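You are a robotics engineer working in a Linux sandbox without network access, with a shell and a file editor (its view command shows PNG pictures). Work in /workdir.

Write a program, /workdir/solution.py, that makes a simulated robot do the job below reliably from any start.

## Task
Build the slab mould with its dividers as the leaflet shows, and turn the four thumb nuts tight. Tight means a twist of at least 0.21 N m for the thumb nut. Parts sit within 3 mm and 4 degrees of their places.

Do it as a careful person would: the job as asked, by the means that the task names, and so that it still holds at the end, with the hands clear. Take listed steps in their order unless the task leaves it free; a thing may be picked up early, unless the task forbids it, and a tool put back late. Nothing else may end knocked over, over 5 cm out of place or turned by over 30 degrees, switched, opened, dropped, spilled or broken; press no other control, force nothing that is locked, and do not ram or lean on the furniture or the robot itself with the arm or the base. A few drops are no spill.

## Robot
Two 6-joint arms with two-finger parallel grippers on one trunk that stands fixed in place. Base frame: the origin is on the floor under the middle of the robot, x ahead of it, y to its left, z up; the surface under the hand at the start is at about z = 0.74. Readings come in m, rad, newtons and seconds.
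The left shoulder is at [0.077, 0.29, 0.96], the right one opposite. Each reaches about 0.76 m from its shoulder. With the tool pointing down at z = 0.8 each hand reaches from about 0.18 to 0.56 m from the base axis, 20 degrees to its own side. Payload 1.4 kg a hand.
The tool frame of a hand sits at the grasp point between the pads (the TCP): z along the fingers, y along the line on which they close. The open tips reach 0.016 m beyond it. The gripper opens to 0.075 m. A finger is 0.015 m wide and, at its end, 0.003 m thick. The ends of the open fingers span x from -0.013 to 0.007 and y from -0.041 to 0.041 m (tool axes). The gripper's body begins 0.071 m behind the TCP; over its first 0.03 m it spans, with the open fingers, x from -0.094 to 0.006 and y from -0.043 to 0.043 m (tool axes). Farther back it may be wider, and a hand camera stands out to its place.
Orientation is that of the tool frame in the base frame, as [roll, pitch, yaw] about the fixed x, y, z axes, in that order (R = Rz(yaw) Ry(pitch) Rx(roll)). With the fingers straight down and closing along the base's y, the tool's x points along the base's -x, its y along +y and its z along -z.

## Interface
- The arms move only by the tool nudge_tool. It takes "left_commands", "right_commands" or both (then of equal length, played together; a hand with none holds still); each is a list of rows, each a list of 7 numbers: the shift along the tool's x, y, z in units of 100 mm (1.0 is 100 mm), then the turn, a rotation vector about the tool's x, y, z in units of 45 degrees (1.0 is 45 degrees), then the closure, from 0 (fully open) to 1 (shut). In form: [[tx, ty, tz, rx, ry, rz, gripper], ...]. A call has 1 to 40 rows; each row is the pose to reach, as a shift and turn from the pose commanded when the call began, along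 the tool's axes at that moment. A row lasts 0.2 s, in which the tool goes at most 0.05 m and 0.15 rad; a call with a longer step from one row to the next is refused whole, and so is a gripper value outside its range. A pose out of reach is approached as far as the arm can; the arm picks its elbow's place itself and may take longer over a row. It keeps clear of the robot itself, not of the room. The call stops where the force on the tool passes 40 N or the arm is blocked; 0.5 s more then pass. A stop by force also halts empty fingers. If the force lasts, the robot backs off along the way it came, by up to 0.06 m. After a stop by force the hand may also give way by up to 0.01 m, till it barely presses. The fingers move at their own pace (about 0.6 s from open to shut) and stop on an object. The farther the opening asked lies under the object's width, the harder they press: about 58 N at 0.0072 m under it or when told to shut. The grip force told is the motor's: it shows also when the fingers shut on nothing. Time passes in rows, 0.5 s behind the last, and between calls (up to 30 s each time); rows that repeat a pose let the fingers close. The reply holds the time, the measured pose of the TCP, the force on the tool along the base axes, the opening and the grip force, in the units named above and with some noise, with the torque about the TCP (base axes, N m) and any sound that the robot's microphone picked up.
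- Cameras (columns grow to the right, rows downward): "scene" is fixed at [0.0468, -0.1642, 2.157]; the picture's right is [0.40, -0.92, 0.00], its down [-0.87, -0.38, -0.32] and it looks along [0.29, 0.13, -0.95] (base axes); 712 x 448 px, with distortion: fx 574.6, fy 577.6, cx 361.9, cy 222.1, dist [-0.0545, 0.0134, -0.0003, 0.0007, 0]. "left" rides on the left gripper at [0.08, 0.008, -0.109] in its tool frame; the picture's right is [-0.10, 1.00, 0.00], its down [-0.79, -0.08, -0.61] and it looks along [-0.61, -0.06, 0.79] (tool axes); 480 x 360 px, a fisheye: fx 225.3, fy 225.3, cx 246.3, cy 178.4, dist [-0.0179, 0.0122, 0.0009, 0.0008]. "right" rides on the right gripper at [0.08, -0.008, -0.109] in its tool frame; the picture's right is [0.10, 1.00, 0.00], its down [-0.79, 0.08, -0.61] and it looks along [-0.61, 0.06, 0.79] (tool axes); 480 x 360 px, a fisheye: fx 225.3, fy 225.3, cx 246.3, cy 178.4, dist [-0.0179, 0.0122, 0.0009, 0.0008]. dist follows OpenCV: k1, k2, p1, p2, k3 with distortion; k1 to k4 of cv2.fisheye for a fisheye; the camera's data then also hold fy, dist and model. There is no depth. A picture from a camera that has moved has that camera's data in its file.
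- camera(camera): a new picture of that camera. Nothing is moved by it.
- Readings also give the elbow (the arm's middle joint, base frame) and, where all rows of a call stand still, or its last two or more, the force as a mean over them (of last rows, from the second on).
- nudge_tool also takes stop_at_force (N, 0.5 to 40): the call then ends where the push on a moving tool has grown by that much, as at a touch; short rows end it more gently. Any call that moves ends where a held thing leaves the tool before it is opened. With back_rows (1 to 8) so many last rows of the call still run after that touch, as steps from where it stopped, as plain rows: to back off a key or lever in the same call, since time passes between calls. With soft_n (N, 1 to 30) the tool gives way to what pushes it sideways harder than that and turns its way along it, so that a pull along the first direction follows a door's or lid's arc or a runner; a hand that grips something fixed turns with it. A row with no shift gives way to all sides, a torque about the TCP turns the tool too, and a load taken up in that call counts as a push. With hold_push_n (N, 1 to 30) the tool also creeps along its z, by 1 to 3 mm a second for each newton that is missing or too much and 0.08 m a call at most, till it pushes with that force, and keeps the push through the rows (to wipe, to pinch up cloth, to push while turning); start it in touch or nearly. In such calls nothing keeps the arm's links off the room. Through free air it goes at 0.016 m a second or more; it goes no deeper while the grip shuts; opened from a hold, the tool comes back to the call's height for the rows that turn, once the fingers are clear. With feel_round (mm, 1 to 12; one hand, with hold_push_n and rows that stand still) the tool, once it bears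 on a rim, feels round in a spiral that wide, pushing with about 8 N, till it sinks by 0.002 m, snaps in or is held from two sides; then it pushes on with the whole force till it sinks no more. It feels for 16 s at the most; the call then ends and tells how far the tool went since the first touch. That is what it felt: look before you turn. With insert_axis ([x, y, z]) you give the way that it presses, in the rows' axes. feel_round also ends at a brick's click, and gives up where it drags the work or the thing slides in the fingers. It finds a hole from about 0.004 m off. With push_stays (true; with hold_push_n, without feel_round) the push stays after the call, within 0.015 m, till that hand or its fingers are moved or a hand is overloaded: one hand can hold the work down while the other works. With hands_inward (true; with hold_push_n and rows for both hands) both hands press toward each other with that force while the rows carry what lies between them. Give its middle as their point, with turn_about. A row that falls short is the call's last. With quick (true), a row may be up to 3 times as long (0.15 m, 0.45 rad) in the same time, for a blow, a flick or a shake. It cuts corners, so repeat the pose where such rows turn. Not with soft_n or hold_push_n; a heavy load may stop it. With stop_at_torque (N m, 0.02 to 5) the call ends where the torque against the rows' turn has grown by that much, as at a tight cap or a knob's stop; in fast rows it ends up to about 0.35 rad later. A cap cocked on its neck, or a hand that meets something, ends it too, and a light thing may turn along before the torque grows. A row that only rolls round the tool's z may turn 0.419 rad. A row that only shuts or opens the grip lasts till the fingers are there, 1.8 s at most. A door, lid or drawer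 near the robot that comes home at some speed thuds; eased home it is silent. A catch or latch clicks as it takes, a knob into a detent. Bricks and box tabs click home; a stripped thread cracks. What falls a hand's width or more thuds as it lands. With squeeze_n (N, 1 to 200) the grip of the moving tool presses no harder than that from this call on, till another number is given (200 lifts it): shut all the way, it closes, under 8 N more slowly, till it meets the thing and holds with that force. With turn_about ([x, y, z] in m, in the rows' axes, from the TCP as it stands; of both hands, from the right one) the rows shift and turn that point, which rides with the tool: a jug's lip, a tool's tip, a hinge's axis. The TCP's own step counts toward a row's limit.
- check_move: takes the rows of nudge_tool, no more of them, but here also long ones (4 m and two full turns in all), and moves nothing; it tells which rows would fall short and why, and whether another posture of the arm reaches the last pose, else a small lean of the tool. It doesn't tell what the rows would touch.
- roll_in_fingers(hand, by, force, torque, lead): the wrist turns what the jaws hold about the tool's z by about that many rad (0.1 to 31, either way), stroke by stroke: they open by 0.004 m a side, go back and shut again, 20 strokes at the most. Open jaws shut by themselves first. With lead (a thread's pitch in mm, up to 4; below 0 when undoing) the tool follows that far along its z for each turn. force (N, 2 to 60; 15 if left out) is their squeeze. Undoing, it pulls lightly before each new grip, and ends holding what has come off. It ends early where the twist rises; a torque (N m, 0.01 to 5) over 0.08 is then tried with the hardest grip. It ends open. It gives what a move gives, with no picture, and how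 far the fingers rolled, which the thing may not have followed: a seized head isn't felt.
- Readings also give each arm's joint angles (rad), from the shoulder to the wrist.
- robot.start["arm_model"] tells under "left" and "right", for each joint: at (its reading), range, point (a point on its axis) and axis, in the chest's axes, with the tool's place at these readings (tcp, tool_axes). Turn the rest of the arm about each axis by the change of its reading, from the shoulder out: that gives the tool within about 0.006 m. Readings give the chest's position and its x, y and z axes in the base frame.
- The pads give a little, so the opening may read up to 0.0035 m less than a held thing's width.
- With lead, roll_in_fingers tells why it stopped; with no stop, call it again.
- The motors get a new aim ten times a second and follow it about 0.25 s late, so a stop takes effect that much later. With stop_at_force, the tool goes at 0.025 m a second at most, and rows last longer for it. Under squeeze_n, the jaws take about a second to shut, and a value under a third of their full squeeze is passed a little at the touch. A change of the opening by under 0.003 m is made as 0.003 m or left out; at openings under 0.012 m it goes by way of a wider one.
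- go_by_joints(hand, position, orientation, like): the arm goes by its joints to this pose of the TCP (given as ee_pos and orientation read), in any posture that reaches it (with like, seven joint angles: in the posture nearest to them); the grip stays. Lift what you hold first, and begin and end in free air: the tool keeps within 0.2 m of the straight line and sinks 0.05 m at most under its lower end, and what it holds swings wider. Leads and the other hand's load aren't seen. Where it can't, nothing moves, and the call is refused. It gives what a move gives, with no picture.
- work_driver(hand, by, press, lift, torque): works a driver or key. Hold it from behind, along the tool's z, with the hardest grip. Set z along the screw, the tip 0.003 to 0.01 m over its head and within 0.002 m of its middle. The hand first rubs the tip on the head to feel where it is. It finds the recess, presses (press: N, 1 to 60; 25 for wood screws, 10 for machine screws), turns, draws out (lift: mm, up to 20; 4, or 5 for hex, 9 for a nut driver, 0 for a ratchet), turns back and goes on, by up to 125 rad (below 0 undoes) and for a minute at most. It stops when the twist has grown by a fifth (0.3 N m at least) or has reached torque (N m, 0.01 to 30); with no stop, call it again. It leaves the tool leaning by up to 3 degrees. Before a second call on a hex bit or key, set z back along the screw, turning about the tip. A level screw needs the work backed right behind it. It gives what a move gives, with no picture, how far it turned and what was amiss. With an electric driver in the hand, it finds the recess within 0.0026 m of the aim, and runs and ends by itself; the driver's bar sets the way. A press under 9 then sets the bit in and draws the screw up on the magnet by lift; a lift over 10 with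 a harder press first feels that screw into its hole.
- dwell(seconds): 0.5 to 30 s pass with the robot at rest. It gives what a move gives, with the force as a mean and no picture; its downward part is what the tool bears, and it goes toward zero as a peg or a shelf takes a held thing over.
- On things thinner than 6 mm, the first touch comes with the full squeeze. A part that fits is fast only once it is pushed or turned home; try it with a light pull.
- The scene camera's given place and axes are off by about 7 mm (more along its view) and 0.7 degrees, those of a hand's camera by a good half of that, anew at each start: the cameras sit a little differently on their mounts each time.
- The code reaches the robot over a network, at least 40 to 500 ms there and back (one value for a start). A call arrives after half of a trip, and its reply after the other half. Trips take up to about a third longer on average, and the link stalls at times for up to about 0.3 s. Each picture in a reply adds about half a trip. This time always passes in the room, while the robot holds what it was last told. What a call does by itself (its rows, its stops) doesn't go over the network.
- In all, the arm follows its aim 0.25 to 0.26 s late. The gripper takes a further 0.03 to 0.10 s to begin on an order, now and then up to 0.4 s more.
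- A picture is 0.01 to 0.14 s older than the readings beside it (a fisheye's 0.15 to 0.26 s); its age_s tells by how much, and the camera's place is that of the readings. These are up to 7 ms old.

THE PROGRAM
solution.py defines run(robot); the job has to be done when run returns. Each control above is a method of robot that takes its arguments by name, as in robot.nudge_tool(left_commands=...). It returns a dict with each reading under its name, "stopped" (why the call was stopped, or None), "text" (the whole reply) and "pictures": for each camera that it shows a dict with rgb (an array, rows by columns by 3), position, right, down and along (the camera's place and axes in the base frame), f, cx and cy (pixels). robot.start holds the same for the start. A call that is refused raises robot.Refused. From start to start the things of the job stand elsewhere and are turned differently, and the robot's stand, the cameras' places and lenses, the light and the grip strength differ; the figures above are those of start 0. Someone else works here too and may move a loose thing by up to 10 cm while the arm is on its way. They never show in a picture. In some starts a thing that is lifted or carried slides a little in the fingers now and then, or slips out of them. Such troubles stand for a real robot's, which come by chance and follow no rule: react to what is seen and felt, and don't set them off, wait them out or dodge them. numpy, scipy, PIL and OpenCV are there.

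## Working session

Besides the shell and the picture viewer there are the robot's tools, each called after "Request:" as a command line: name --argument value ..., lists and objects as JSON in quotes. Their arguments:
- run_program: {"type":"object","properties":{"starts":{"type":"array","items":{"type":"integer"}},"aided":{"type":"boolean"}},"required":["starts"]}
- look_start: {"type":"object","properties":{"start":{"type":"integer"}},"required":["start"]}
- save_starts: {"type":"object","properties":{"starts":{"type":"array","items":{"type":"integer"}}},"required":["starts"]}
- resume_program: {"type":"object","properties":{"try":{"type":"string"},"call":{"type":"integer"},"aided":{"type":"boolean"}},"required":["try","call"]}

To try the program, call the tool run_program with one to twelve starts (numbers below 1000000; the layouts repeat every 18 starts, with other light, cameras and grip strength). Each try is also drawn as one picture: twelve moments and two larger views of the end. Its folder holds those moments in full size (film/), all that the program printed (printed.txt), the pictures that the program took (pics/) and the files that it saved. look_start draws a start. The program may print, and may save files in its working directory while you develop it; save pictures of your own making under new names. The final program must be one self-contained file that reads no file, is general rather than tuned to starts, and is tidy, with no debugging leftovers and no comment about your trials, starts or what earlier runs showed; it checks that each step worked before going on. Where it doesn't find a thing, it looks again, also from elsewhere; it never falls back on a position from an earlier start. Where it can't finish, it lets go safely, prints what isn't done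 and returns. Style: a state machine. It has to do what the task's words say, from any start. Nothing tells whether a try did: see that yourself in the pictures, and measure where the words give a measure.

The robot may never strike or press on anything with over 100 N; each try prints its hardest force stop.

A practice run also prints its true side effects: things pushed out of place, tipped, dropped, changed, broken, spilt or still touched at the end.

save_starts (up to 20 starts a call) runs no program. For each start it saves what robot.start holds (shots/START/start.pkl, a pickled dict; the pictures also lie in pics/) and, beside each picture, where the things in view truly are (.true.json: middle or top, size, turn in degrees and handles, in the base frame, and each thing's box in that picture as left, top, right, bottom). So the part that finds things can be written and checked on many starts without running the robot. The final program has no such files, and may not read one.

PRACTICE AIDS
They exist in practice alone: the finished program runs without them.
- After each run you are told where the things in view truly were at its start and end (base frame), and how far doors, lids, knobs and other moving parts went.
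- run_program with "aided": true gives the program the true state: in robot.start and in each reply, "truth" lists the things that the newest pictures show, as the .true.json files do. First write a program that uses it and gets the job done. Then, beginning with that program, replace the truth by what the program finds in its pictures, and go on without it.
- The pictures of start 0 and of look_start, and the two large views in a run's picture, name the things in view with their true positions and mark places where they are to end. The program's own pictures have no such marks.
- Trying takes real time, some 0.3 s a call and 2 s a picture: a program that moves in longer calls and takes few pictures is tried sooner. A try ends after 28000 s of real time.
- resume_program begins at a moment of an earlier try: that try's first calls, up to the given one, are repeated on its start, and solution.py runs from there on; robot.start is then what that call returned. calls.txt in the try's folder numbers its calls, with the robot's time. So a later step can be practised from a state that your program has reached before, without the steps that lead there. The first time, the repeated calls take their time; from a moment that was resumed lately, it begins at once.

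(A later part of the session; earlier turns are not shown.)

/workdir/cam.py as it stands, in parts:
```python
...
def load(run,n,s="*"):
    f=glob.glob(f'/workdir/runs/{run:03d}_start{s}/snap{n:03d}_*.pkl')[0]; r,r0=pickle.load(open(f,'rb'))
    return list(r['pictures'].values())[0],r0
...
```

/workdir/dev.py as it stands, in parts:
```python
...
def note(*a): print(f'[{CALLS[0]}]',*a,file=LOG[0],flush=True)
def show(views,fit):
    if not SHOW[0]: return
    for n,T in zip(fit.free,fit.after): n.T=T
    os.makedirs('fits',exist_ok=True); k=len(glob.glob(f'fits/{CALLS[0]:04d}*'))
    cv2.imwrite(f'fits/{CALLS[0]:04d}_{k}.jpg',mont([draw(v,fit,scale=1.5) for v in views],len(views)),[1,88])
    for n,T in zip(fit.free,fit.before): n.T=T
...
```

```bash
cd /workdir; cat src/h_hand.py src/i_job.py; cat dev.py solution.py ed.py lg.sh ft.py
```

```text
# ---------------------------------------------------------------- handling parts

SURVEY = [(0.36, 0.10, 0.99, -10, 20, WIDEST), (0.48, 0.27, 0.97, 0, 30, 0.04), (0.32, 0.33, 0.99, 0, 0, 0.0)]
IN_HAND = sigma((2, 0.2, 2), (0.3, 1.5, 0.3))
CREEP = sigma((1, 0.03, 1), (0.05, 0.7, 0.05))
SET_DOWN = sigma((3, 3, 0.3), (0.2, 0.2, 2))
IN_SEAT = sigma((1, 1, 2), (1, 1, 0.5))
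WIDE_SEARCH = (24, 16, 12, 8, 5, 3, 2.5)
AMPLE_TORQUE = 0.36


def between_pads(T):
    """The tool pose that a grasp asks for, in the tool's frame, once the pads have squared the part up."""
    for _ in range(3):
        T = frame(turn=np.cross(T[:3, 1], Y)) @ T
    return slide(Y, -T[1, 3]) @ T


def upright(T, level):
    return planar(T[0, 3], T[1, 3], level, yaw_of(T))


class Handler(Planner):
    """Takes things, watches them in the hand and sets them in their places."""

    def survey_views(self):
        views = []
        for arm in self.arms:
            for x, y, z, yaw, pitch, opening in SURVEY:
                arm.opening = 0 if arm.held else opening
                self.travel(arm, arm.posture(planar(x, y * arm.side, z, yaw * arm.side * DEG) @ spin(Y, -pitch * DEG) @ DOWN))
                views.append(self.kept(self.photograph(arm, gauge=arm.opening > 0)))
        return views + [self.kept(self.photograph())]

    def face(self, arm, points, **options):
        """Takes an empty hand to where its camera sees the points."""
        self.travel(arm, self.viewpoint(arm, points, **options))

    def search(self, thing):
        """Finds a thing that has moved: round its last place first, then all over the table."""
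        last = thing.world()
        points = apply(upright(last, TABLE), np.stack(grid([-0.1, 0, 0.1], [-0.1, 0, 0.1], [0.02]), 1))
        views = [self.kept(self.photograph())]
        for arm in sorted(self.arms, key=lambda arm: norm(arm.root[:3, 3] - last[:3, 3])):
            self.face(arm, points, nearest=0.22)
            views.append(self.kept(self.photograph(arm)))
            self.observe(views[-1:], skip=self.family(thing))
            if self.locate(thing, views, around(thing, 0.27)):
                return
        views = self.survey_views()
        self.observe(views, within=3, skip=self.family(thing))
        if not self.locate(thing, views):
            raise Trouble(f"the {thing.shape.name} is not in sight")

    # ------------------------------------------------------------ taking and letting go

    def come_down(self, arm, thing, pose, opening, lift=LIFT):
        """Brings the hand from above to a pose in the thing's frame, looking at the thing on the way."""
        whole = thing.chain()[-1]
        target = whole if thing.shape is STUD else thing
        arm.opening = opening
        self.travel(arm, arm.posture(raised(thing.world() @ pose, lift)))
        for height in (0.6 * lift, 0):
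            self.belief.loosen(whole, LYING_DOUBT)
            if whole.shape in RACK_LOADS:
                self.belief.loosen(thing, IN_RACK)
            if target not in self.look(arm):
                self.missing.append(target)
                raise Trouble(f"the {thing.shape.name} is not where it was")
            self.straight(arm, raised(thing.world() @ pose, height))
        self.settle(arm, thing.world() @ pose, 1.5 * MM, 2)

    def shut_on(self, arms, shape):
        self.grip(arms, 0)
        note("gripped", [round(arm.width / MM, 1) for arm in arms])  #dbg
        if any(not -min(3.6 * MM, thickness(shape) / 2) < arm.width - thickness(shape) < 3 * MM for arm in arms):
            raise Trouble(f"the {shape.name} is not between the fingers")

    def pick_up(self, grasp):
        arm, thing = grasp.arm, grasp.thing
        self.make_way(arm, *raised(thing.world() @ grasp.reach, [0, LIFT]))
        self.come_down(arm, thing, grasp.reach, grasp.opening)
        self.shut_on([arm], thing.shape)
        thing.T = between_pads(inv(arm.T) @ thing.world() @ grasp.reach) @ inv(grasp.hold)
        thing.parent, arm.held, arm.span = arm, thing, arm.width
        self.belief.loosen(thing, IN_HAND, keep=0)
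        self.straight(arm, raised(arm.T, LIFT))

    def watch(self, arm, *cameras):
        """Looks at the held part and at what lies round it; returns what was seen."""
        part, before = arm.held, arm.held.T
        self.belief.loosen(part, CREEP)
        views = [self.photograph(each) for each in (arm, *cameras)]
        seen = self.observe(views)
        if part not in seen and part.shape is not NUT:
            self.belief.loosen(part, 8 * CREEP)
            seen = self.observe(views, reaches=WIDE_SEARCH)
            if part not in seen:
                raise Trouble(f"the {part.shape.name} is not seen in the hand")
        note("  in hand", (twist(inv(before) @ part.T) / sigma(1, 1)).round(1))  #dbg
        return seen

    def bring(self, arm, pose, tolerance=0.7 * MM, tries=3):
        """Brings the held part to a pose."""
        self.settle(arm, pose @ inv(arm.held.T), tolerance, tries)

    def lower(self, arm, *poses, force=14, stride=0.005):
        """Takes the held part through poses till it meets resistance; returns how far it is above the last."""
        self.straight(arm, *(pose @ inv(arm.held.T) for pose in poses), stride=stride, stop_at_force=force)
        corners = arm.held.shape.filling(1)
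        return (apply(arm.held.world(), corners) - apply(poses[-1], corners))[:, 2].mean()

    def let_go(self, arm, parent, lift=LIFT):
        part = arm.held
        self.relax([arm])
        self.grip([arm], thickness(part.shape) + 0.013)
        part.attach(parent)
        arm.held = None
        self.straight(arm, raised(arm.T, lift))

    def set_down(self, arm, place):
        """Stands the held part on the table or on the plate."""
        part = arm.held
        self.make_way(arm, place @ inv(part.T))
        self.travel(arm, arm.posture(raised(place, 0.03) @ inv(part.T)))
        self.watch(arm)
        self.lower(arm, raised(place, 0.008), raised(place, -0.002), force=8, stride=0.01)
        self.let_go(arm, None)
        part.T = upright(part.T, place[2, 3])
        self.belief.loosen(part, SET_DOWN, keep=0)
        if part not in self.look(arm):
            self.missing.append(part)

    # ------------------------------------------------------------ bringing things within reach

    def drag(self, thing, handles, goal):
        """Slides a thing over the table by its handles."""
        grasps_chosen, start = [], thing.world()
        for handle, arms in handles:
            grasp = self.choose_grasp(handle, (goal @ inv(start) @ handle.world())[None], arms=arms)
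            if grasp is None:
                raise Trouble(f"no hand can move the {thing.shape.name}")
            if not grasps_chosen:
                self.make_way(grasp.arm, handle.world() @ grasp.reach, grasp.place @ grasp.hold)
            self.come_down(grasp.arm, handle, grasp.reach, grasp.opening)
            grasps_chosen.append(grasp)
        arms, start = [grasp.arm for grasp in grasps_chosen], thing.world()
        self.shut_on(arms, handles[0][0].shape)
        holds = {arm: inv(start) @ arm.T for arm in arms}
        for _ in range(2):
            self.follow({arm: self.line(arm, goal @ holds[arm]) for arm in arms}, stride=0.008, turn=0.03)
            note("dragged", [(arm.lag() / MM).round(1) for arm in arms], [self.reply[arm.hand + "_wrist_force"] for arm in arms])  #dbg
        self.relax(arms)
        thing.T = upright(between(*(arm.T @ inv(holds[arm]) for arm in (arms[0], arms[-1])), 0.5), TABLE)
        self.belief.loosen(thing, 2 * SET_DOWN * [1, 1, 0, 0, 0, 1])
        if thing.shape in RACK_LOADS:
            self.belief.loosen(handles[0][0], 3 * IN_RACK)
        self.grip(arms, grasps_chosen[0].opening)
        self.follow({arm: self.line(arm, raised(arm.T, LIFT)) for arm in arms}, stride=0.025)
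        if not set(self.members(thing)) & set(self.look(*arms, reaches=WIDE_SEARCH)):
            self.missing.append(thing)

    def hook(self, bar, arm, sweep, outcome):
        self.make_way(arm, *(bar.world() @ sweep), raised(bar.world() @ sweep[-1], 0.04))
        self.come_down(arm, bar, sweep[0], 0, 0.03)
        self.straight(arm, *(bar.world() @ sweep[1:]), stride=0.008, turn=0.04)
        self.rise(arm, 0.04)
        bar.T = outcome
        self.missing.append(bar)

    # ------------------------------------------------------------ building

    def insert(self, arm, seat, dipped_end):
        """Lowers the held part into its seat, with the other hand's camera looking on."""
        part, other = arm.held, self.other(arm)
        shape, entry = part.shape, ENTRY[arm.held.shape]

        def over(height, shift=0.0, dip=0.0):
            return self.base.world() @ seat @ frame((shift * dipped_end, 0, height), (0, dipped_end * dip / shape.high[0], 0))

        cameras = [] if shape is NUT else [other]
        if not cameras:
            self.make_way(arm, over(0) @ inv(part.T))
        self.travel(arm, arm.posture(over(HOVER[shape]) @ inv(part.T)))
        if cameras:
            other.opening = 0
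            busy = arm.posture(np.array([over(entry + 0.008), over(0)]) @ inv(part.T))
            self.face(other, apply(over(entry + 0.008), shape.filling(1)), busy=busy, facing=over(0)[:3, 1])
        self.belief.loosen(self.base, LYING_DOUBT)
        if not set(self.watch(arm, *cameras)) & set(self.family(self.base)):
            self.missing.append(self.base)
            raise Trouble("the base is not where it was")
        self.bring(arm, over(entry + 0.008), tries=2)
        self.watch(arm, *cameras)
        if shape in (END_WALL, BAR, NUT):
            self.bring(arm, over(entry + 0.002), 1 * MM)
            way = [over(entry - 0.009)]
        else:
            self.bring(arm, over(entry + 0.0055, -0.0022, 0.0035))
            way = [over(entry - 0.001, -0.0022, 0.0035), over(entry - 0.001, 0.0035, 0.0035),
                   over(entry - 0.005, 0.003), over(entry - 0.012, 0.001)]
        short = self.lower(arm, *way, force=9, stride=0.002)
        note("entered", round(short / MM, 1), (twist(inv(way[-1]) @ part.world()) / sigma(1, 1)).round(1), (arm.lag() / MM).round(1), self.reply[arm.hand + "_wrist_force"])  #dbg
        self.look(arm, *cameras)  #dbg
        if short > 0.004:
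            self.relax([arm])
            self.straight(arm, over(HOVER[shape]) @ inv(part.T))
            return False
        if shape is not NUT:
            self.relax([arm])
            short = self.lower(arm, over(-0.0015))
            note("lowered", round(short / MM, 1), (twist(inv(over(0)) @ part.world()) / sigma(1, 1)).round(1), (arm.lag() / MM).round(1), self.reply[arm.hand + "_wrist_force"])  #dbg
        self.let_go(arm, self.base, 0.012 if shape is NUT else LIFT)
        return True

    def misfit(self, part, seat):
        """How far the part's corners lie from where they belong, in the base's frame."""
        corners = part.shape.filling(1)
        return apply(part.T, corners) - apply(seat, corners)

    def twist_felt(self, arm):
        return self.reply[arm.hand + "_ft_torque"][2]

    def screw_down(self, nut):
        """Runs the nut down with a light grip, then tightens it with a firm one; returns the twist that it took."""
        arm, stroke = self.choose_strokes(nut)
        arm.opening = 0.042
        if norm(arm.T[:2, 3] - nut.world()[:2, 3]) < 0.02:
            self.straight(arm, raised(arm.T, 0.02))
        self.make_way(arm, *(self.base.world() @ stroke[::6]))
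        self.come_down(arm, nut, inv(nut.T) @ stroke[0], 0.042, 0.025)
        turned = 0
        while turned < 9 * 2 * np.pi:
            self.grip([arm], 0, squeeze=14)
            if abs(arm.width - thickness(NUT)) > 4 * MM:
                raise Trouble("the thumb nut is not between the fingers")
            cut = self.follow({arm: arm.posture(raised(self.base.world() @ stroke, -1.5 * MM))}, turn=0.33, quick=True, stop_at_torque=0.12)
            reached = np.argmin(norm(arm.posture(self.base.world() @ stroke) - arm.q))
            turned += reached * 5 * DEG
            felt = self.twist_felt(arm)
            note("stroke", round(turned / 2 / np.pi, 2), cut, felt, ((arm.aimed() - arm.q) * 1e3).round())  #dbg
            self.grip([arm], 0.042)
            self.follow({arm: arm.posture(self.base.world() @ stroke[reached::-1])}, turn=0.4, quick=True)
            if cut or felt > 0.15:
                felt = self.tighten(arm, stroke)
                if felt >= AMPLE_TORQUE:
                    self.straight(arm, raised(arm.T, 0.03))
                    return felt
        raise Trouble("the thumb nut does not get tight")

    def tighten(self, arm, stroke):
        """Turns on in small steps until the twist is ample; returns the twist felt."""
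        first = max(len(stroke) // 2 - 6, 0)
        self.follow({arm: arm.posture(self.base.world() @ stroke[:first + 1])}, turn=0.4, quick=True)
        self.grip([arm], 0)
        angle = felt = 0
        while felt < AMPLE_TORQUE and angle < min(60, 5 * len(stroke[first + 1:])) * DEG:
            angle += (4 if felt < 0.2 else 2) * DEG
            self.follow({arm: arm.posture(self.base.world() @ between(stroke[first], stroke[first + 1], angle / (5 * DEG)))[None]}, rest=3)
            felt = self.twist_felt(arm)
            note("  tighten", round(angle / DEG, 1), felt, ((arm.aimed() - arm.q) * 1e3).round(), round(yaw_of(arm.T) / DEG, 1))  #dbg
        self.relax([arm])
        self.grip([arm], 0.042)
        if felt < AMPLE_TORQUE:
            self.follow({arm: arm.posture(self.base.world() @ stroke[first::-1])}, turn=0.4, quick=True)
        return felt
# ---------------------------------------------------------------- the job as a state machine

MOST_TROUBLES = 6


class Job(Handler):
    """Each state is a method that does one step, checks it and names the next state."""

    def __init__(self, robot):
        super().__init__(robot)
        self.state, self.troubles = "survey", 0
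        self.grasp = self.spot = self.seat = self.goal = self.part = None
        self.arranged, self.twists = [], {}

    def work(self):
        while self.state:
            checkpoint(self)  #dbg
            try:
                self.state = getattr(self, self.state)()
            except (Trouble, self.robot.Refused) as trouble:
                note("TROUBLE", self.state, trouble)  #dbg
                print(f"{self.state}: {trouble}")
                self.troubles += 1
                self.state = "recover" if self.troubles <= MOST_TROUBLES else None

    def recover(self):
        """Gets the hands into free air."""
        lost = [arm for arm in self.arms if arm.has_lost()]
        for arm in lost:
            arm.held.attach(None)
            arm.held.T = upright(arm.held.T, TABLE)
            self.missing.append(arm.held)
            arm.held = None
        self.relax(self.arms)
        for arm in self.arms:
            if not arm.held and arm.opening < arm.width - 2 * MM:
                self.grip([arm], min(arm.width + 0.013, WIDEST))
            if arm.T[2, 3] < TABLE + 0.15:
                self.rise(arm, TABLE + 0.15 - arm.T[2, 3])
        self.goal = None
        return "choose" if self.base else "survey"

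    def survey(self):
        self.take_stock(self.survey_views())
        return "choose"

    def choose(self):
        """Decides what comes next."""
        if self.missing:
            return "find"
        for arm in self.arms:
            if arm.held:
                return "carry"
        if len(self.arranged) < 3:
            return "arrange"
        for nut in self.things:
            if nut.shape is NUT and nut.parent is self.base and nut not in self.twists:
                return "screw"
        shape = next((shape for shape in SEATS if self.empty_seats(shape)), None)
        if shape is None:
            return "finish"
        parts = self.loose(shape)
        options = [grasp for grasp in map(self.grasp_for_seat, parts[:1] if shape in (END_WALL, BAR) else parts) if grasp]
        self.grasp = min(options, key=lambda grasp: grasp.cost, default=None)
        if self.grasp and (self.grasp.cost < 6 or shape not in (END_WALL, BAR)):
            self.spot = None
            return "pick"
        self.goal = self.choose_hook(parts[0]) if shape is BAR else None
        if self.goal:
            return "fetch"
        regrasp = self.grasp_for_regrasp(parts[0]) if shape in (END_WALL, BAR, NUT) else None
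        if regrasp is None and self.grasp is None:
            raise Trouble(f"no hand can take the {shape.name}")
        self.grasp, self.spot = (regrasp, regrasp.place) if regrasp else (self.grasp, None)
        return "pick"

    def find(self):
        thing = self.missing[0].chain()[-1]
        if thing not in self.arms:
            self.search(thing)
        self.missing = [node for node in self.missing if node not in self.family(thing)]
        return "choose"

    def arrange(self):
        """Draws the base and then the racks within reach, putting nuts aside that lie in the way."""
        thing = [thing for thing in self.things if thing is self.base or thing.shape in RACK_LOADS][len(self.arranged)]
        if self.goal is None:
            self.goal = self.base_goal() if thing is self.base else self.rack_goal(thing)
        if self.goal is not None:
            note("goal", thing.shape.name, thing.T[:2, 3].round(3), round(yaw_of(thing.T) / DEG), self.goal[:2, 3].round(3), round(yaw_of(self.goal) / DEG))  #dbg
            nuts, way = self.nuts_in_way(thing, self.goal)
            if nuts:
                self.grasp = self.grasp_for_parking(nuts[0], way)
                if self.grasp is None:
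                    raise Trouble("there is no place to put a thumb nut aside")
                self.spot = self.grasp.place
                return "pick"
            if thing is self.base:
                studs = sorted((Node(frame((x * MM, y * MM, 0)), thing, STUD) for x, y in STUDS), key=lambda stud: stud.world()[0, 3])
                handles = list(zip(sorted(studs[:2], key=lambda stud: -stud.world()[1, 3]), ([arm] for arm in self.arms)))
            else:
                handles = [(min(self.members(thing), key=lambda part: part.world()[0, 3]), None)]
            self.drag(thing, handles, self.goal)
        self.goal = None
        self.arranged.append(thing)
        return "choose"

    def fetch(self):
        self.hook(self.loose(BAR)[0], *self.goal)
        self.goal = None
        return "choose"

    def pick(self):
        g = self.grasp  #dbg
        note("grasp", g.thing.shape.name, g.thing.world()[:2, 3].round(3), g.arm.hand, "cost", round(g.cost, 1), "along", round(g.hold[0, 3] / MM), "tilt", round(180 - tilt_of(g.hold) / DEG), "lean", round(norm(twist(inv(g.hold) @ g.reach)[3:]) / DEG), "to", g.place[:3, 3].round(3), self.spot is None)  #dbg
        self.pick_up(self.grasp)
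        return "carry"

    def carry(self):
        """Decides where the held part goes."""
        arm = self.holder()
        if self.spot is not None:
            return "put_down"
        place = self.choose_place(arm, self.seat_poses(arm.held.shape), HOVER[arm.held.shape])
        if place is None:
            raise Trouble(f"the {arm.held.shape.name} is held awkwardly")
        self.seat = inv(self.base.world()) @ place
        return "fit"

    def holder(self):
        return next(arm for arm in self.arms if arm.held)

    def put_down(self):
        self.set_down(self.holder(), self.spot)
        return "choose"

    def fit(self):
        arm = self.holder()
        self.part = arm.held
        if not any(self.insert(arm, self.seat, end) for end in (1, -1, 1)):
            raise Trouble(f"the {self.part.shape.name} does not go in")
        return "check"

    def check(self):
        part = self.part
        part.T = raised(self.seat, (THREAD_START - NUT_SEAT) * MM * (part.shape is NUT))
        self.belief.loosen(part, IN_SEAT, keep=0)
        seen = self.look(*self.arms)
        note("checked", part.shape.name, part in seen, (twist(inv(self.seat) @ part.T) / sigma(1, 1)).round(1))  #dbg
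        if part not in seen:
            raise Trouble(f"the {part.shape.name} is not seen in its seat")
        self.troubles = 0
        return "choose"

    def screw(self):
        nut = next(nut for nut in self.things if nut.shape is NUT and nut.parent is self.base and nut not in self.twists)
        self.twists[nut] = self.screw_down(nut)
        nut.T = upright(nut.T, NUT_SEAT * MM)
        self.belief.loosen(nut, IN_SEAT)
        return "choose"

    def finish(self):
        for arm in self.arms:
            self.travel(arm, self.home(arm))
        return None


def run(robot):
    Job(robot).work()
import glob,pickle,json,sys,os,time
import numpy as np, cv2
np.set_printoptions(linewidth=200,suppress=True)
LOG=[sys.stdout]; SHOW=[False]; CALLS=[0]
def note(*a): print(f'[{CALLS[0]}]',*a,file=LOG[0],flush=True)
def show(views,fit):
    if not SHOW[0]: return
    for n,T in zip(fit.free,fit.after): n.T=T
    os.makedirs('fits',exist_ok=True); k=len(glob.glob(f'fits/{CALLS[0]:04d}*'))
    cv2.imwrite(f'fits/{CALLS[0]:04d}_{k}.jpg',mont([draw(v,fit,scale=1.5) for v in views],len(views)),[1,88])
    for n,T in zip(fit.free,fit.before): n.T=T
for _f in sorted(glob.glob('/workdir/src/*.py')):
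    exec(compile(open(_f).read(),_f,'exec'),globals())
from mont import mont
def draw(view,fit=None,bodies=None,scale=2,gamma=0.7):
    im=(np.clip(view.picture.rgb/1.3,0,1)**gamma*255)[...,::-1].astype('u1').copy()
    im[view.hidden>0.5]=(im[view.hidden>0.5]*np.array([1.25,0.95,0.85])).clip(0,255).astype('u1')
    im=cv2.resize(im,None,fx=scale,fy=scale,interpolation=cv2.INTER_CUBIC)
    def dot(p,c): cv2.circle(im,tuple(np.round(((p+0.5)*scale-0.5)*8).astype(int).tolist()),5,c,-1,cv2.LINE_AA,3)
    if fit is not None:
        for m in fit.marks:
            if m.view is not view or not len(m.points): continue
            for p,ok,b in zip(view.pixels(apply(m.body.world(),m.points)),m.agree(),m.border):
                dot(p,((0,255,0) if b else (255,255,0)) if ok else ((0,0,255) if b else (255,0,255)))
    elif bodies:
        for b in bodies:
            for p in visible_edges(view,b,bodies)[1]: dot(p,(0,0,255))
    return im
class Tap:
    """counts and records calls"""
    def __init__(s,robot,record=True): s.r=robot; s.start=robot.start; s.Refused=robot.Refused; s.record=record; s.t0=time.time(); s.f=open('replies.pkl','wb'); pickle.dump(('start',{},dict(robot.start)),s.f)
    def __getattr__(s,name):
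        def call(**kw):
            r=getattr(s.r,name)(**kw); CALLS[0]+=1; pickle.dump((name,kw,dict(r)),s.f); s.f.flush()
            if name!='camera' and (r.get('stopped') or 'out of reach' in r['text'] or 'sound' in r['text'] or 'heard' in r['text']): note(name,r['text'][:260].replace('\n',' | '),'...',r['text'][-200:].replace('\n',' | '))
            return r
        return call
def records(run):
    f=open(f'/workdir/runs/{run}/replies.pkl','rb'); out=[]
    while True:
        try: out.append(pickle.load(f))
        except EOFError: return out
class Replay:
    class Refused(Exception): pass
    def __init__(s,run,first=0): s.rec=records(run); s.start=s.rec[0][2]; s.i=first; CALLS[0]=first
    def __getattr__(s,name):
        def call(**kw):
            s.i+=1; CALLS[0]+=1
            if s.i>=len(s.rec) or s.rec[s.i][0]!=name: raise EOFError(f'replay diverged at {s.i}: {name}')
            return s.rec[s.i][2]
        return call

def save_state(job,tag=''):
    r,job.robot=job.robot,None; rep=job.reply; job.reply={k:v for k,v in dict(rep).items() if k!='pictures'}
    os.makedirs('state',exist_ok=True)
    with open(f'state/{CALLS[0]:04d}.pkl','wb') as f: _P(f).dump(job)
    job.robot=r; job.reply=rep; note('==',tag,'t',rep.get('t'))
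_SH={k:v for k,v in list(globals().items()) if isinstance(v,Shape)}
class _P(pickle.Pickler):
    def persistent_id(s,o):
        if isinstance(o,Shape):
            for k,v in _SH.items():
                if v is o: return k
class _U(pickle.Unpickler):
    def persistent_load(s,k): return _SH[k]
def load_state(run,call,robot=None):
    job=_U(open(f'/workdir/runs/{run}/state/{call:04d}.pkl','rb')).load(); CALLS[0]=call
    job.robot=robot
    return job

SAVE=[False]; STOP=[None]
def checkpoint(job):
    if SAVE[0]: save_state(job,job.state)
    if STOP[0] and STOP[0](job): raise KeyboardInterrupt
def go(robot,resume=None,stop=None,prep=None):
    """dev entry: resume=(run,call)"""
    LOG[0]=open('log.txt','w'); SHOW[0]=True; SAVE[0]=True; STOP[0]=stop
    if resume: job=load_state(*resume); job.robot=Tap(robot)
    else: job=Job(Tap(robot))
    if prep: prep(job)
    try: job.work()
    except KeyboardInterrupt: pass
    return job
import sys
sys.path.insert(0,'/workdir')
from dev import *
def run(robot):
    job=go(robot)
    if len(job.twists)==4 and not job.missing:
        nut=[t for t in job.twists][1]
        arm,stroke=job.choose_strokes(nut)
        job.come_down(arm,nut,inv(nut.T)@stroke[0],0.042,0.025)
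        job.grip([arm],0)
        for k in range(1,min(len(stroke),36)):
            job.follow({arm:arm.posture(job.base.world()@stroke[k])[None]},rest=3)
            note('over',k*5,job.twist_felt(arm),((arm.aimed()-arm.q)*1e3).round(),round(arm.width*1e3,1))
            if abs(arm.width-0.027)>0.004: break
        job.relax([arm]); job.grip([arm],0.042); job.rise(arm,0.05)
def sub(f,a,b):
    f='/workdir/src/'+f; s=open(f).read(); assert s.count(a)==1,(f,a[:60],s.count(a))
    open(f,'w').write(s.replace(a,b))
def block(f,start,end,new):
    """replace from the line containing start up to (not incl.) the line containing end"""
    f='/workdir/src/'+f; s=open(f).read(); assert s.count(start)==1,(f,start,s.count(start))
    i=s.rfind('\n',0,s.index(start))+1
    j=len(s) if end is None else s.rfind('\n',0,s.index(end,i+len(start)))+1
    open(f,'w').write(s[:i]+new+s[j:])
# usage: lg.sh RUN [tail]   compact log
grep -v "candidate\|  locate\|  base \|fingers\|viewpoint\|  miss \|] fit \|== choose\|== arrange\|  in hand" /workdir/runs/$1/log.txt | cut -c1-${3:-230} | tail -n ${2:-40}
# usage: ft.py RUN call... : montage of the fits overlays
import sys,glob,cv2,numpy as np
from mont import mont
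run=sys.argv[1]; ims=[]
for c in sys.argv[2:]:
    f=sorted(glob.glob(f'/workdir/runs/{run}/fits/{int(c):04d}_*.jpg'))[0]; ims.append(cv2.imread(f))
w=max(i.shape[1] for i in ims)
if w<800: im=mont(ims,2)
else: im=np.vstack([np.pad(i,((0,0),(0,w-i.shape[1]),(0,0))) for i in ims])
cv2.imwrite('/workdir/v/a.png',im)
```

```bash
cd /workdir; cat > build.py <<'E'
# builds the self-contained solution.py from src/
import glob,re,sys
parts=[]
for f in sorted(glob.glob('/workdir/src/*.py')):
    parts.append('\n'.join(l for l in open(f).read().split('\n') if not l.rstrip().endswith('#dbg')).strip('\n'))
s='\n\n\n'.join(parts)+'\n'
compile(s,'solution.py','exec')
assert 'note(' not in s and 'show(' not in s and 'checkpoint' not in s
open(sys.argv[1] if len(sys.argv)>1 else '/workdir/solution.py','w').write(s)
print(len(s.split('\n')),'lines')
E
python build.py /tmp/sol.py; ls runs | tail -30; ls runs/014_start0 runs/014_start0/film; cat start0/pics/000_scene.json | head -c 600
```

```text
1885 lines
005_start3
006_start13
007_start3
008_start13
009_start13
010_start1
010_start11
010_start15
010_start4
010_start6
010_start8
011_start11
012_start11
013_start11
014_start0
014_start12
014_start15
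014_start5
015_start1
015_start10
015_start12
015_start15
015_start2
015_start3
015_start4
015_start5
015_start6
015_start7
015_start8
015_start9
runs/014_start0:
calls.txt
film
film.png
fits
log.txt
pics
printed.txt
replies.pkl
solution.py
state

runs/014_start0/film:
00_0s.png
01_58s.png
02_109s.png
03_161s.png
04_268s.png
05_413s.png
06_605s.png
07_722s.png
08_889s.png
09_1045s.png
10_1279s.png
11_1505s.png
{"position": [0.0468, -0.1642, 2.157], "right": [0.3968, -0.9179, 0.0], "down": [-0.8699, -0.376, -0.3192], "along": [0.293, 0.1266, -0.9477], "f": 574.6, "cx": 361.9, "cy": 222.1, "fy": 577.6, "dist": [-0.0545, 0.0134, -0.0003, 0.0007, 0], "model": "radial", "age_s": 0.106}
```

View /workdir/start0/pics/000_scene.png

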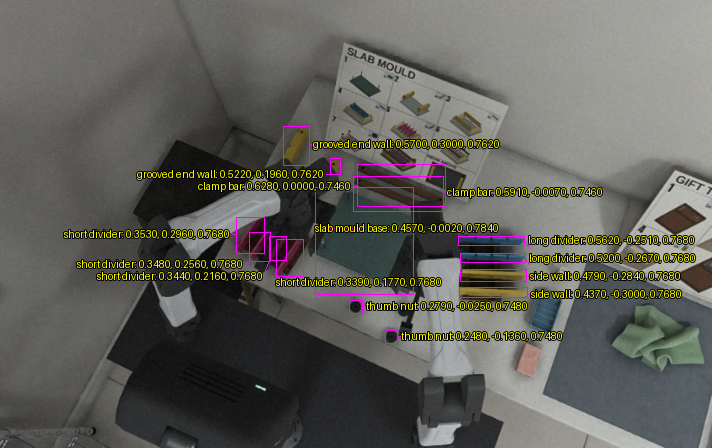

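View /workdir/runs/014_start0/film.png

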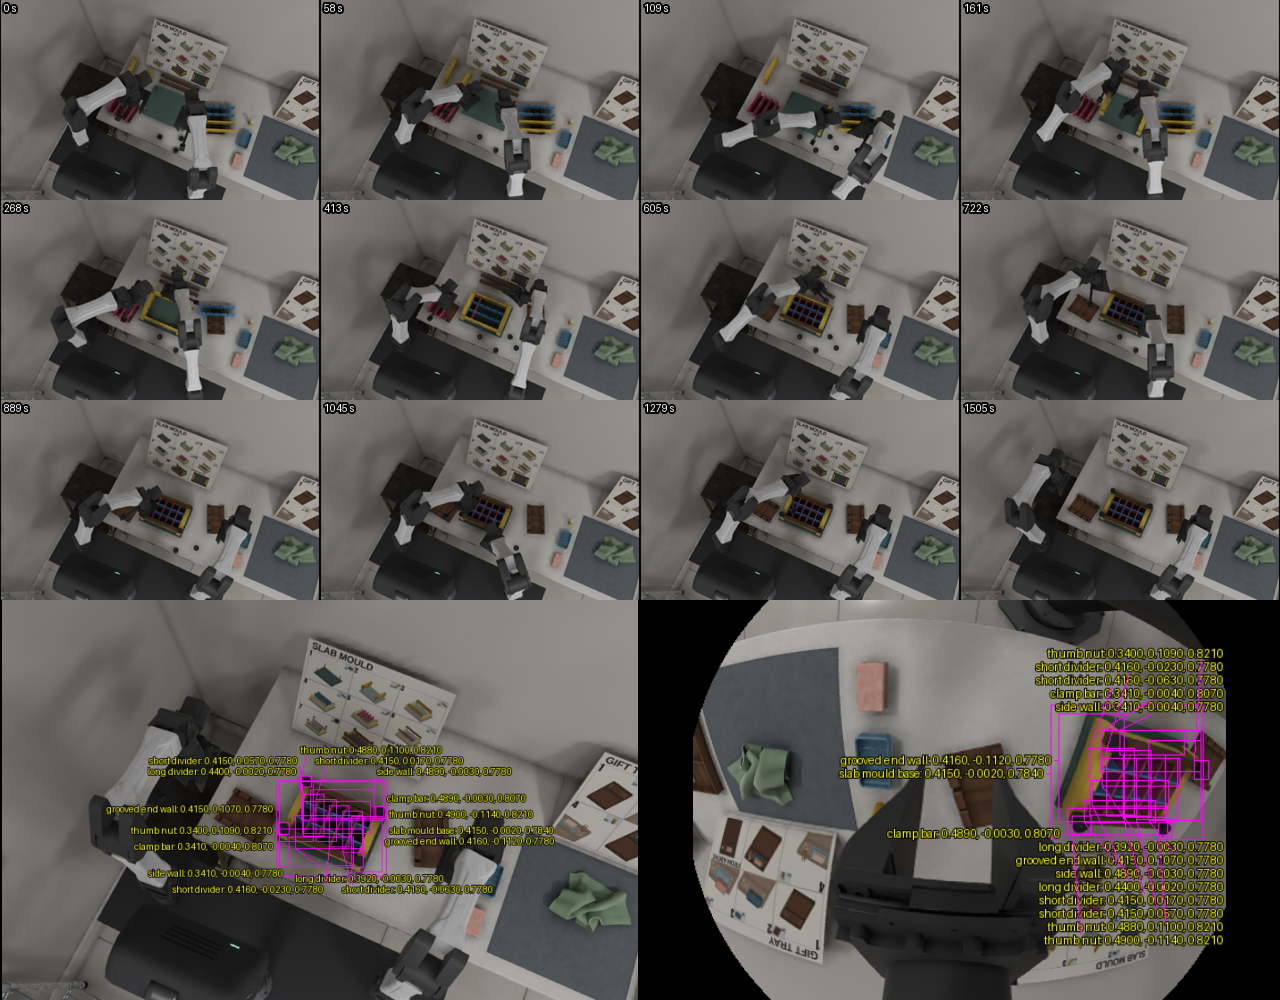

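```bash
cd /workdir; bash lg.sh 014_start0 400 200 | grep -v "stroke\|tighten\|gripped\|== \(pick\|fit\|check\)" | head -90
```

```text
[0] == survey t 0.0
[13] goal base [ 0.458 -0.006] 90 [ 0.413 -0.006] 90
[13] grasp thumb nut [ 0.318 -0.142] right cost 0.3 along 0 tilt 5 lean 0 to [ 0.344 -0.182  0.74 ] False
[20] == put_down t 40.4
[23] nudge_tool t: 44.9 | left_ee_pos: [0.3208, 0.3285, 0.9913] | left_orientation: [3.138, 0.001, -3.136] | left_wrist_force: [0.5, 0.4, -0.1] | left_ft_torque: [0.01, 0.03, 0.01] | left_gripper_widt
[27] goal base [ 0.457 -0.005] 90 [ 0.413 -0.006] 90
[39] dragged [array([-13.6,   2.7,  -2.8]), array([-12.2,  -0.3,  -1.4])] [[3.9, 2.4, 4.7], [3.7, -1.3, 2.5]]
[40] dragged [array([-13. ,   3.7,  -2.7]), array([-12.1,  -1.1,  -0.2])] [[4.8, -0.6, 3.8], [0.7, -1.8, 2.4]]
[45] grasp end wall [0.523 0.192] left cost 1.6 along -18 tilt 30 lean 0 to [ 0.415 -0.116  0.754] True
[65] entered -0.3 [-1.8 -1.  -0.3 -0.1  0.1 -0.3] [-1.9  1.  -0. ] [-0.3, 1.3, -1.2]
[69] lowered 2.8 [ 0.2 -0.4  1.3  0.  -0.   0.1] [-2.2  0.4 -1.7] [-0.1, -0.9, 5.0]
[74] checked end wall True [-0.3 -1.2  1.9 -0.3 -0.  -0. ]
[74] grasp end wall [0.572 0.296] left cost 0.7 along -9 tilt 15 lean 0 to [0.533 0.215 0.74 ] False
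[82] == put_down t 126.8
[89] grasp end wall [0.533 0.214] left cost 1.4 along -15 tilt 5 lean 0 to [0.414 0.104 0.754] True
[109] entered 1.2 [ 0.6  0.9  1.2  0.2  0.1 -0.2] [-3.3  0.1 -0.8] [0.9, 0.0, -1.1]
[113] lowered 3.1 [ 0.7  0.5  1.6  0.2 -0.1  0.1] [-1.7  0.1 -4.1] [4.7, -2.1, 6.7]
[118] checked end wall True [-0.4  0.9  2.4  0.1 -0.1 -0.1]
[118] grasp side wall [ 0.434 -0.304] right cost 0.3 along -1 tilt 10 lean 0 to [ 0.34  -0.006  0.754] True
[139] entered 1.6 [-0.8 -0.4  1.6 -0.4  0.3 -0.4] [ 0.5 -0.2 -0.7] [0.6, 0.7, -0.5]
[143] lowered 3.3 [-0.3 -0.3  1.8 -0.2  0.1 -0. ] [-0.5 -1.2 -2.7] [0.7, -0.3, 5.9]
[148] checked side wall True [ 0.  -0.1  1.4  0.2 -0.2  0. ]
[148] grasp side wall [ 0.476 -0.288] right cost 1.0 along -11 tilt 25 lean 0 to [ 0.489 -0.006  0.754] True
[169] entered -1.6 [-2.2 -0.9 -1.6 -0.3  0.7 -0.1] [-0.4  0.8  0.1] [1.1, 0.4, -0.7]
[173] lowered 3.7 [ 0.5  0.3  2.2 -0.1 -0.2 -0.1] [ 0.2 -1.9 -3.3] [1.1, 1.4, 2.9]
[178] checked side wall True [0.  0.4 1.7 0.  0.  0. ]
[178] grasp long divider [ 0.519 -0.273] right cost 0.3 along -1 tilt 10 lean 0 to [ 0.391 -0.006  0.754] True
[199] entered -0.3 [-2.2 -0.6 -0.3 -0.3  0.8 -0.4] [ 0.   0.6 -0.2] [-0.6, -0.7, -0.4]
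[203] lowered 3.3 [ 0.  -0.2  1.8 -0.1  0.2 -0.2] [ 0.1 -1.6 -2.6] [-0.5, -0.8, 2.4]
[208] checked long divider True [-0.8 -0.1  2.6  0.2 -0.   0. ]
[208] grasp long divider [ 0.561 -0.256] right cost 0.6 along 1 tilt 5 lean 0 to [ 0.439 -0.006  0.754] True
[228] entered 2.4 [-1.6 -0.3  2.4 -0.2  0.7  0.5] [ 1.3 -1.1 -2.4] [-0.8, -0.2, -0.4]
[232] lowered 4.1 [-0.4 -0.   2.6  0.   0.1  0.4] [-0.4 -2.1 -3. ] [-0.2, 0.7, 0.4]
[237] checked long divider True [0.9 0.  2.7 0.2 0.1 0.3]
[237] grasp short divider [0.34  0.174] left cost 0.3 along 1 tilt 10 lean 0 to [0.414 0.054 0.754] True
[257] entered 2.5 [-1.1 -0.8  2.5 -0.2  0.6  0.5] [-3.   0.4 -1.7] [-0.3, 0.1, 0.2]
[261] lowered 3.0 [-0.6  0.3  1.5 -0.1  0.2  0.4] [-2.8  1.1 -3.7] [0.7, 0.6, 5.6]
[266] checked short divider True [-0.6  1.5  2.5  0.1  0.  -0.6]
[266] grasp short divider [0.345 0.214] left cost 0.3 along 1 tilt 10 lean 0 to [0.414 0.014 0.754] True
[285] entered 1.6 [-1.4 -0.   1.6 -0.6  1.   0.3] [-3.   0.4 -1.6] [-0.7, 0.3, -0.6]
[289] lowered 3.1 [-1.1  0.1  1.6 -0.2  0.3  0.6] [-3.1  0.5 -3.7] [-0.3, -0.8, 2.6]
[294] checked short divider True [-0.2  1.3  2.2 -0.2  0.1  0.2]
[294] grasp short divider [0.35  0.253] left cost 0.4 along 7 tilt 15 lean 0 to [ 0.415 -0.026  0.754] True
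[315] entered 1.2 [-0.3 -0.1  1.2 -0.1 -0.1  0.3] [-3.9  0.7 -0.9] [0.5, 0.3, -0.3]
[319] lowered 2.3 [-0.  -0.3  0.8 -0.1  0.1  0.4] [-2.5  0.4 -2.3] [-1.2, 0.6, 3.7]
[324] checked short divider True [0.1 1.3 2.  0.1 0.1 0.4]
[324] grasp short divider [0.355 0.293] left cost 0.7 along 8 tilt 20 lean 0 to [ 0.415 -0.066  0.754] True
[343] entered 1.1 [-1.4 -0.8  1.1 -0.2  0.5  0.4] [-3.3 -0.  -1.8] [-1.0, 0.8, 0.1]
[347] lowered 3.1 [-0.7 -0.2  1.6  0.2  0.2  0.5] [-3.1  1.3 -3.9] [0.7, 0.2, 4.5]
[352] checked short divider True [-0.5  0.9  2.2 -0.4  0.1  0.3]
[352] == fetch t 521.9
[362] == find t 544.2
[365] grasp clamp bar [ 0.559 -0.012] right cost 1.6 along -25 tilt 30 lean 0 to [ 0.341 -0.006  0.799] True
[386] entered 2.0 [ 0.8 -0.1  2.   0.2 -0.1  0.1] [ 1.2  0.9 -0.8] [-0.7, -0.3, 0.4]
[390] lowered 3.5 [-0.3  0.1  2.   0.  -0.2  0.2] [ 0.8 -1.2 -3.8] [-1.0, -1.2, 8.9]
[395] checked clamp bar True [ 0.9  0.6  2.1 -0.2  0.   0.3]
[395] == fetch t 584.7
[405] == find t 605.2
[408] == find t 611.4
[411] grasp clamp bar [ 0.593 -0.   ] right cost 2.7 along -15 tilt 45 lean 0 to [ 0.489 -0.006  0.799] True
[432] entered 3.0 [ 0.  -0.3  3.   0.  -0.2 -0. ] [ 1.2  0.2 -2.8] [1.3, 0.8, 0.7]
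[436] lowered 4.7 [-0.7  0.4  3.2  0.2 -0.1 -0. ] [ 1.1 -1.  -5. ] [-0.1, 0.7, 3.0]
[441] checked clamp bar True [-1.3  1.   1.9  0.4  0.1  0. ]
[441] grasp thumb nut [ 0.346 -0.182] right cost 0.2 along 0 tilt 10 lean 0 to [ 0.341 -0.118  0.813] True
[456] entered 2.1 [0.1 0.2 2.1 0.  0.  0.1] [ 1.1 -0.2 -0.5] [-0.1, -0.5, 0.1]
[462] checked thumb nut True [-0.  -0.3  5.6  0.   0.  -0. ]
[462] == screw t 692.4
[507] nudge_tool t: 805.9 | left_ee_pos: [0.4496, 0.1106, 0.9064] | left_orientation: [-2.543, 0.19, -2.759] | left_wrist_force: [0.9, -0.4, 0.6] | left_ft_torque: [0.03, -0.03, 0.01] | left_gripper_w
[546] grasp thumb nut [ 0.279 -0.028] left cost 0.2 along 0 tilt 5 lean 0 to [0.341 0.106 0.813] True
[563] entered -0.8 [ 1.8  0.2 -0.8 -0.2 -0.6 -0.1] [ 0.9 -1.7  0.2] [-0.2, 0.0, 1.1]
[569] checked thumb nut True [ 0.3  0.3  5.2 -0.1  0.1 -0. ]
[569] == screw t 890.2
[613] nudge_tool t: 1000.5 | left_ee_pos: [0.3405, 0.1072, 0.8292] | left_orientation: [-3.135, 0.038, -1.82] | left_wrist_force: [1.2, 0.2, 2.3] | left_ft_torque: [-0.01, 0.14, -0.09] | left_gripper_
[638] grasp thumb nut [ 0.247 -0.138] right cost 0.4 along 0 tilt 10 lean 0 to [ 0.49  -0.119  0.813] True
[654] entered 3.4 [ 0.5 -0.6  3.4 -0.1  0.4 -0.2] [-0.3  1.  -2.1] [0.0, 0.7, -0.4]
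[660] checked thumb nut True [-0.1 -0.3  5.9  0.1 -0.1 -0. ]
[660] == screw t 1060.4
[705] nudge_tool t: 1172.1 | left_ee_pos: [0.3433, 0.106, 0.8607] | left_orientation: [3.107, 0.007, 2.775] | left_wrist_force: [-0.9, 0.1, -0.2] | left_ft_torque: [0.03, -0.02, -0.02] | left_gripper_
[742] nudge_tool t: 1222.6 | left_ee_pos: [0.3437, 0.1057, 0.8607] | left_orientation: [3.107, 0.007, 2.775] | left_wrist_force: [-0.4, 1.6, 0.0] | left_ft_torque: [0.01, 0.0, 0.0] | left_gripper_widt
[762] grasp thumb nut [ 0.302 -0.236] left cost 1.4 along -2 tilt 35 lean 0 to [0.489 0.106 0.813] True
[777] entered -0.5 [ 0.8 -1.1 -0.5 -0.2 -0.4 -0.1] [ 0.7 -2.6  1.1] [-0.2, 1.1, 0.6]
[783] checked thumb nut True [ 0.1  0.3  5.5 -0.1  0.2 -0. ]
[783] == find t 1277.2
[786] == screw t 1282.7
[794] nudge_tool t: 1305.7 | left_ee_pos: [0.4896, 0.1047, 0.8303] | left_orientation: [3.131, 0.113, 0.925] | left_wrist_force: [-1.7, 0.1, 0.3] | left_ft_torque: [-0.01, -0.02, -0.05] | left_gripper
[854] nudge_tool t: 1436.2 | left_ee_pos: [0.4888, 0.107, 0.8321] | left_orientation: [3.114, 0.173, -2.581] | left_wrist_force: [1.5, 0.3, 2.8] | left_ft_torque: [-0.02, -0.06, -0.08] | left_gripper_
[894] == find t 1487.2
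[897] == finish t 1490.9
```

```bash
cd /workdir; grep -n "TROUBLE" runs/015_start*/log.txt | cut -c1-170 | awk -F: '{c[$1]++; if (c[$1]<=3) print}'; grep -B6 "TROUBLE" runs/015_start2/log.txt | cut -c1-200 | head -30
```

```text
runs/015_start1/log.txt:115:[19] TROUBLE pick a move was cut short: stopped in row 1 (left hand): the force on the tool passed its limit at 44 N (the readings are from af
runs/015_start1/log.txt:126:[27] TROUBLE pick the thumb nut is not between the fingers
runs/015_start1/log.txt:310:[199] TROUBLE find the base is not in sight
runs/015_start10/log.txt:417:[337] TROUBLE fit the short divider has slipped out of the left hand
runs/015_start10/log.txt:458:[357] TROUBLE find the short divider is not in sight
runs/015_start10/log.txt:499:[376] TROUBLE find the short divider is not in sight
runs/015_start12/log.txt:631:[497] TROUBLE screw the thumb nut is not where it was
runs/015_start12/log.txt:644:[504] TROUBLE screw the thumb nut is not where it was
runs/015_start12/log.txt:659:[511] TROUBLE screw the thumb nut is not where it was
runs/015_start15/log.txt:112:[15] TROUBLE pick the thumb nut is not where it was
runs/015_start15/log.txt:363:[269] TROUBLE fit the side wall does not go in
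runs/015_start15/log.txt:425:[316] TROUBLE fit the side wall does not go in
runs/015_start2/log.txt:317:[240] TROUBLE pick the long divider is not where it was
runs/015_start2/log.txt:365:[252] TROUBLE pick the long divider is not where it was
runs/015_start2/log.txt:587:[451] TROUBLE fetch the clamp bar is not where it was
runs/015_start3/log.txt:236:[146] TROUBLE fit a move was cut short: out of reach
runs/015_start3/log.txt:242:[149] TROUBLE fit a move was cut short: out of reach
runs/015_start3/log.txt:600:[488] TROUBLE screw the thumb nut is not where it was
runs/015_start4/log.txt:113:[19] TROUBLE pick the thumb nut is not between the fingers
runs/015_start4/log.txt:489:[367] TROUBLE check the short divider is not seen in its seat
runs/015_start4/log.txt:608:[453] TROUBLE fit the short divider does not go in
runs/015_start5/log.txt:289:[209] TROUBLE choose no hand can take the side wall
runs/015_start5/log.txt:292:[211] TROUBLE choose no hand can take the side wall
runs/015_start5/log.txt:295:[213] TROUBLE choose no hand can take the side wall
runs/015_start6/log.txt:234:[147] TROUBLE check the side wall is not seen in its seat
runs/015_start6/log.txt:272:[177] TROUBLE check the side wall is not seen in its seat
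runs/015_start6/log.txt:356:[240] TROUBLE check the long divider is not seen in its seat
runs/015_start7/log.txt:574:[464] TROUBLE screw the thumb nut is not where it was
runs/015_start7/log.txt:587:[473] TROUBLE screw the thumb nut is not where it was
runs/015_start7/log.txt:601:[482] TROUBLE screw the thumb nut is not where it was
runs/015_start8/log.txt:233:[120] TROUBLE pick the end wall is not where it was
runs/015_start8/log.txt:267:[130] TROUBLE pick the end wall is not where it was
runs/015_start8/log.txt:288:[137] TROUBLE pick the end wall is not where it was
runs/015_start9/log.txt:480:[369] TROUBLE carry the short divider is held awkwardly
runs/015_start9/log.txt:484:[372] TROUBLE carry the short divider is held awkwardly
runs/015_start9/log.txt:488:[374] TROUBLE carry the short divider is held awkwardly
[236] == pick t 418.3
[236] grasp long divider [ 0.645 -0.319] right cost 6.4 along 82 tilt 25 lean 0 to [0.44  0.006 0.756] True
[238] fit 2.3 
[240] fit 1.0 long :0.00/23 thumb:0.77/26
[240]   poor [('long divider', 1.0)]
[240] fit 1.0 thumb:0.77/26
[240] TROUBLE pick the long divider is not where it was
--
[250] == choose t 444.8
[250] == pick t 444.8
[250] grasp long divider [ 0.647 -0.327] right cost 3.6 along -56 tilt 25 lean 0 to [0.44  0.006 0.756] True
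[252] fit 1.1 long :0.00/162
[252]   poor [('long divider', 0.0)]
[252] fit 1.1 
[252] TROUBLE pick the long divider is not where it was
--
[448]   candidate clamp bar [ 0.663 -0.115] 112 0.43
[448]   locate clamp bar 0.57 [234]
[448] == choose t 777.6
[448] == fetch t 777.6
[451] fit 1.3 clamp:0.37/89
[451]   poor [('clamp bar', 0.44)]
[451] TROUBLE fetch the clamp bar is not where it was
--
[587] checked thumb nut True [ 0.3  0.2  5.7 -0.   0.1 -0. ]
[587] == choose t 1062.4
[587] == screw t 1062.4
[590] fit 1.2 side :0.27/15 side :0.08/10 short:0.76/99 short:0.50/98 short:0.24/50 clamp:0.77/78 clamp:0.70/145 thumb:0.36/33
[590]   poor [('side wall', 1.0), ('short divider', 0.97), ('thumb nut', 0.88)]
[590] fit 1.2 side :0.08/10 short:0.75/99 short:0.50/98 clamp:0.77/78 clamp:0.70/145
```

```bash
cd /workdir; ls shots/1 shots/1/pics; python - <<'E'
import json
d=json.load(open('shots/1/pics/000_scene.true.json'))
for t in (d if isinstance(d,list) else d['things']): print({k:v for k,v in t.items() if k!='box'})
E
```

```text
shots/1:
pics
start.pkl

shots/1/pics:
000_left.json
000_left.png
000_left.true.json
000_right.json
000_right.png
000_right.true.json
000_scene.json
000_scene.png
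000_scene.true.json
{'name': 'slab mould base', 'centre': [0.542, -0.108, 0.784], 'size': [0.262, 0.19, 0.089], 'yaw': -89.0, 'tilt': 0, 'foot_top_z': [0.74, 0.829]}
{'name': 'grooved end wall', 'centre': [0.647, 0.099, 0.762], 'size': [0.176, 0.023, 0.045], 'yaw': 151.0, 'tilt': 0, 'foot_top_z': [0.74, 0.785]}
{'name': 'side wall', 'centre': [0.469, -0.396, 0.768], 'size': [0.205, 0.008, 0.045], 'yaw': -94.0, 'tilt': 0, 'foot_top_z': [0.746, 0.791]}
{'name': 'long divider', 'centre': [0.559, -0.402, 0.768], 'size': [0.205, 0.004, 0.045], 'yaw': -94.0, 'tilt': 0, 'foot_top_z': [0.746, 0.791]}
{'name': 'clamp bar', 'centre': [0.679, -0.103, 0.746], 'size': [0.248, 0.018, 0.012], 'yaw': -96.0, 'tilt': 0, 'foot_top_z': [0.74, 0.752]}
{'name': 'grooved end wall', 'centre': [0.776, 0.193, 0.762], 'size': [0.176, 0.023, 0.045], 'yaw': -170.0, 'tilt': 0, 'foot_top_z': [0.74, 0.785]}
{'name': 'side wall', 'centre': [0.514, -0.399, 0.768], 'size': [0.205, 0.008, 0.045], 'yaw': -94.0, 'tilt': 0, 'foot_top_z': [0.746, 0.791]}
{'name': 'long divider', 'centre': [0.604, -0.405, 0.768], 'size': [0.205, 0.004, 0.045], 'yaw': -94.0, 'tilt': 0, 'foot_top_z': [0.746, 0.791]}
{'name': 'clamp bar', 'centre': [0.728, -0.1, 0.746], 'size': [0.248, 0.018, 0.012], 'yaw': -90.0, 'tilt': 0, 'foot_top_z': [0.74, 0.752]}
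{'name': 'short divider', 'centre': [0.458, 0.2, 0.768], 'size': [0.139, 0.004, 0.045], 'yaw': 7.0, 'tilt': 0, 'foot_top_z': [0.746, 0.791]}
{'name': 'short divider', 'centre': [0.462, 0.161, 0.768], 'size': [0.139, 0.004, 0.045], 'yaw': 7.0, 'tilt': 0, 'foot_top_z': [0.746, 0.791]}
{'name': 'short divider', 'centre': [0.467, 0.121, 0.768], 'size': [0.139, 0.004, 0.045], 'yaw': 7.0, 'tilt': 0, 'foot_top_z': [0.746, 0.791]}
{'name': 'short divider', 'centre': [0.472, 0.081, 0.768], 'size': [0.139, 0.004, 0.045], 'yaw': 7.0, 'tilt': 0, 'foot_top_z': [0.746, 0.791]}
{'name': 'thumb nut', 'centre': [0.354, 0.22, 0.748], 'size': [0.028, 0.028, 0.016], 'yaw': 68.0, 'tilt': 0, 'foot_top_z': [0.74, 0.756]}
{'name': 'thumb nut', 'centre': [0.411, -0.114, 0.748], 'size': [0.028, 0.028, 0.016], 'yaw': -80.0, 'tilt': 0, 'foot_top_z': [0.74, 0.756]}
{'name': 'thumb nut', 'centre': [0.4, -0.046, 0.748], 'size': [0.028, 0.028, 0.016], 'yaw': -148.0, 'tilt': 0, 'foot_top_z': [0.74, 0.756]}
```

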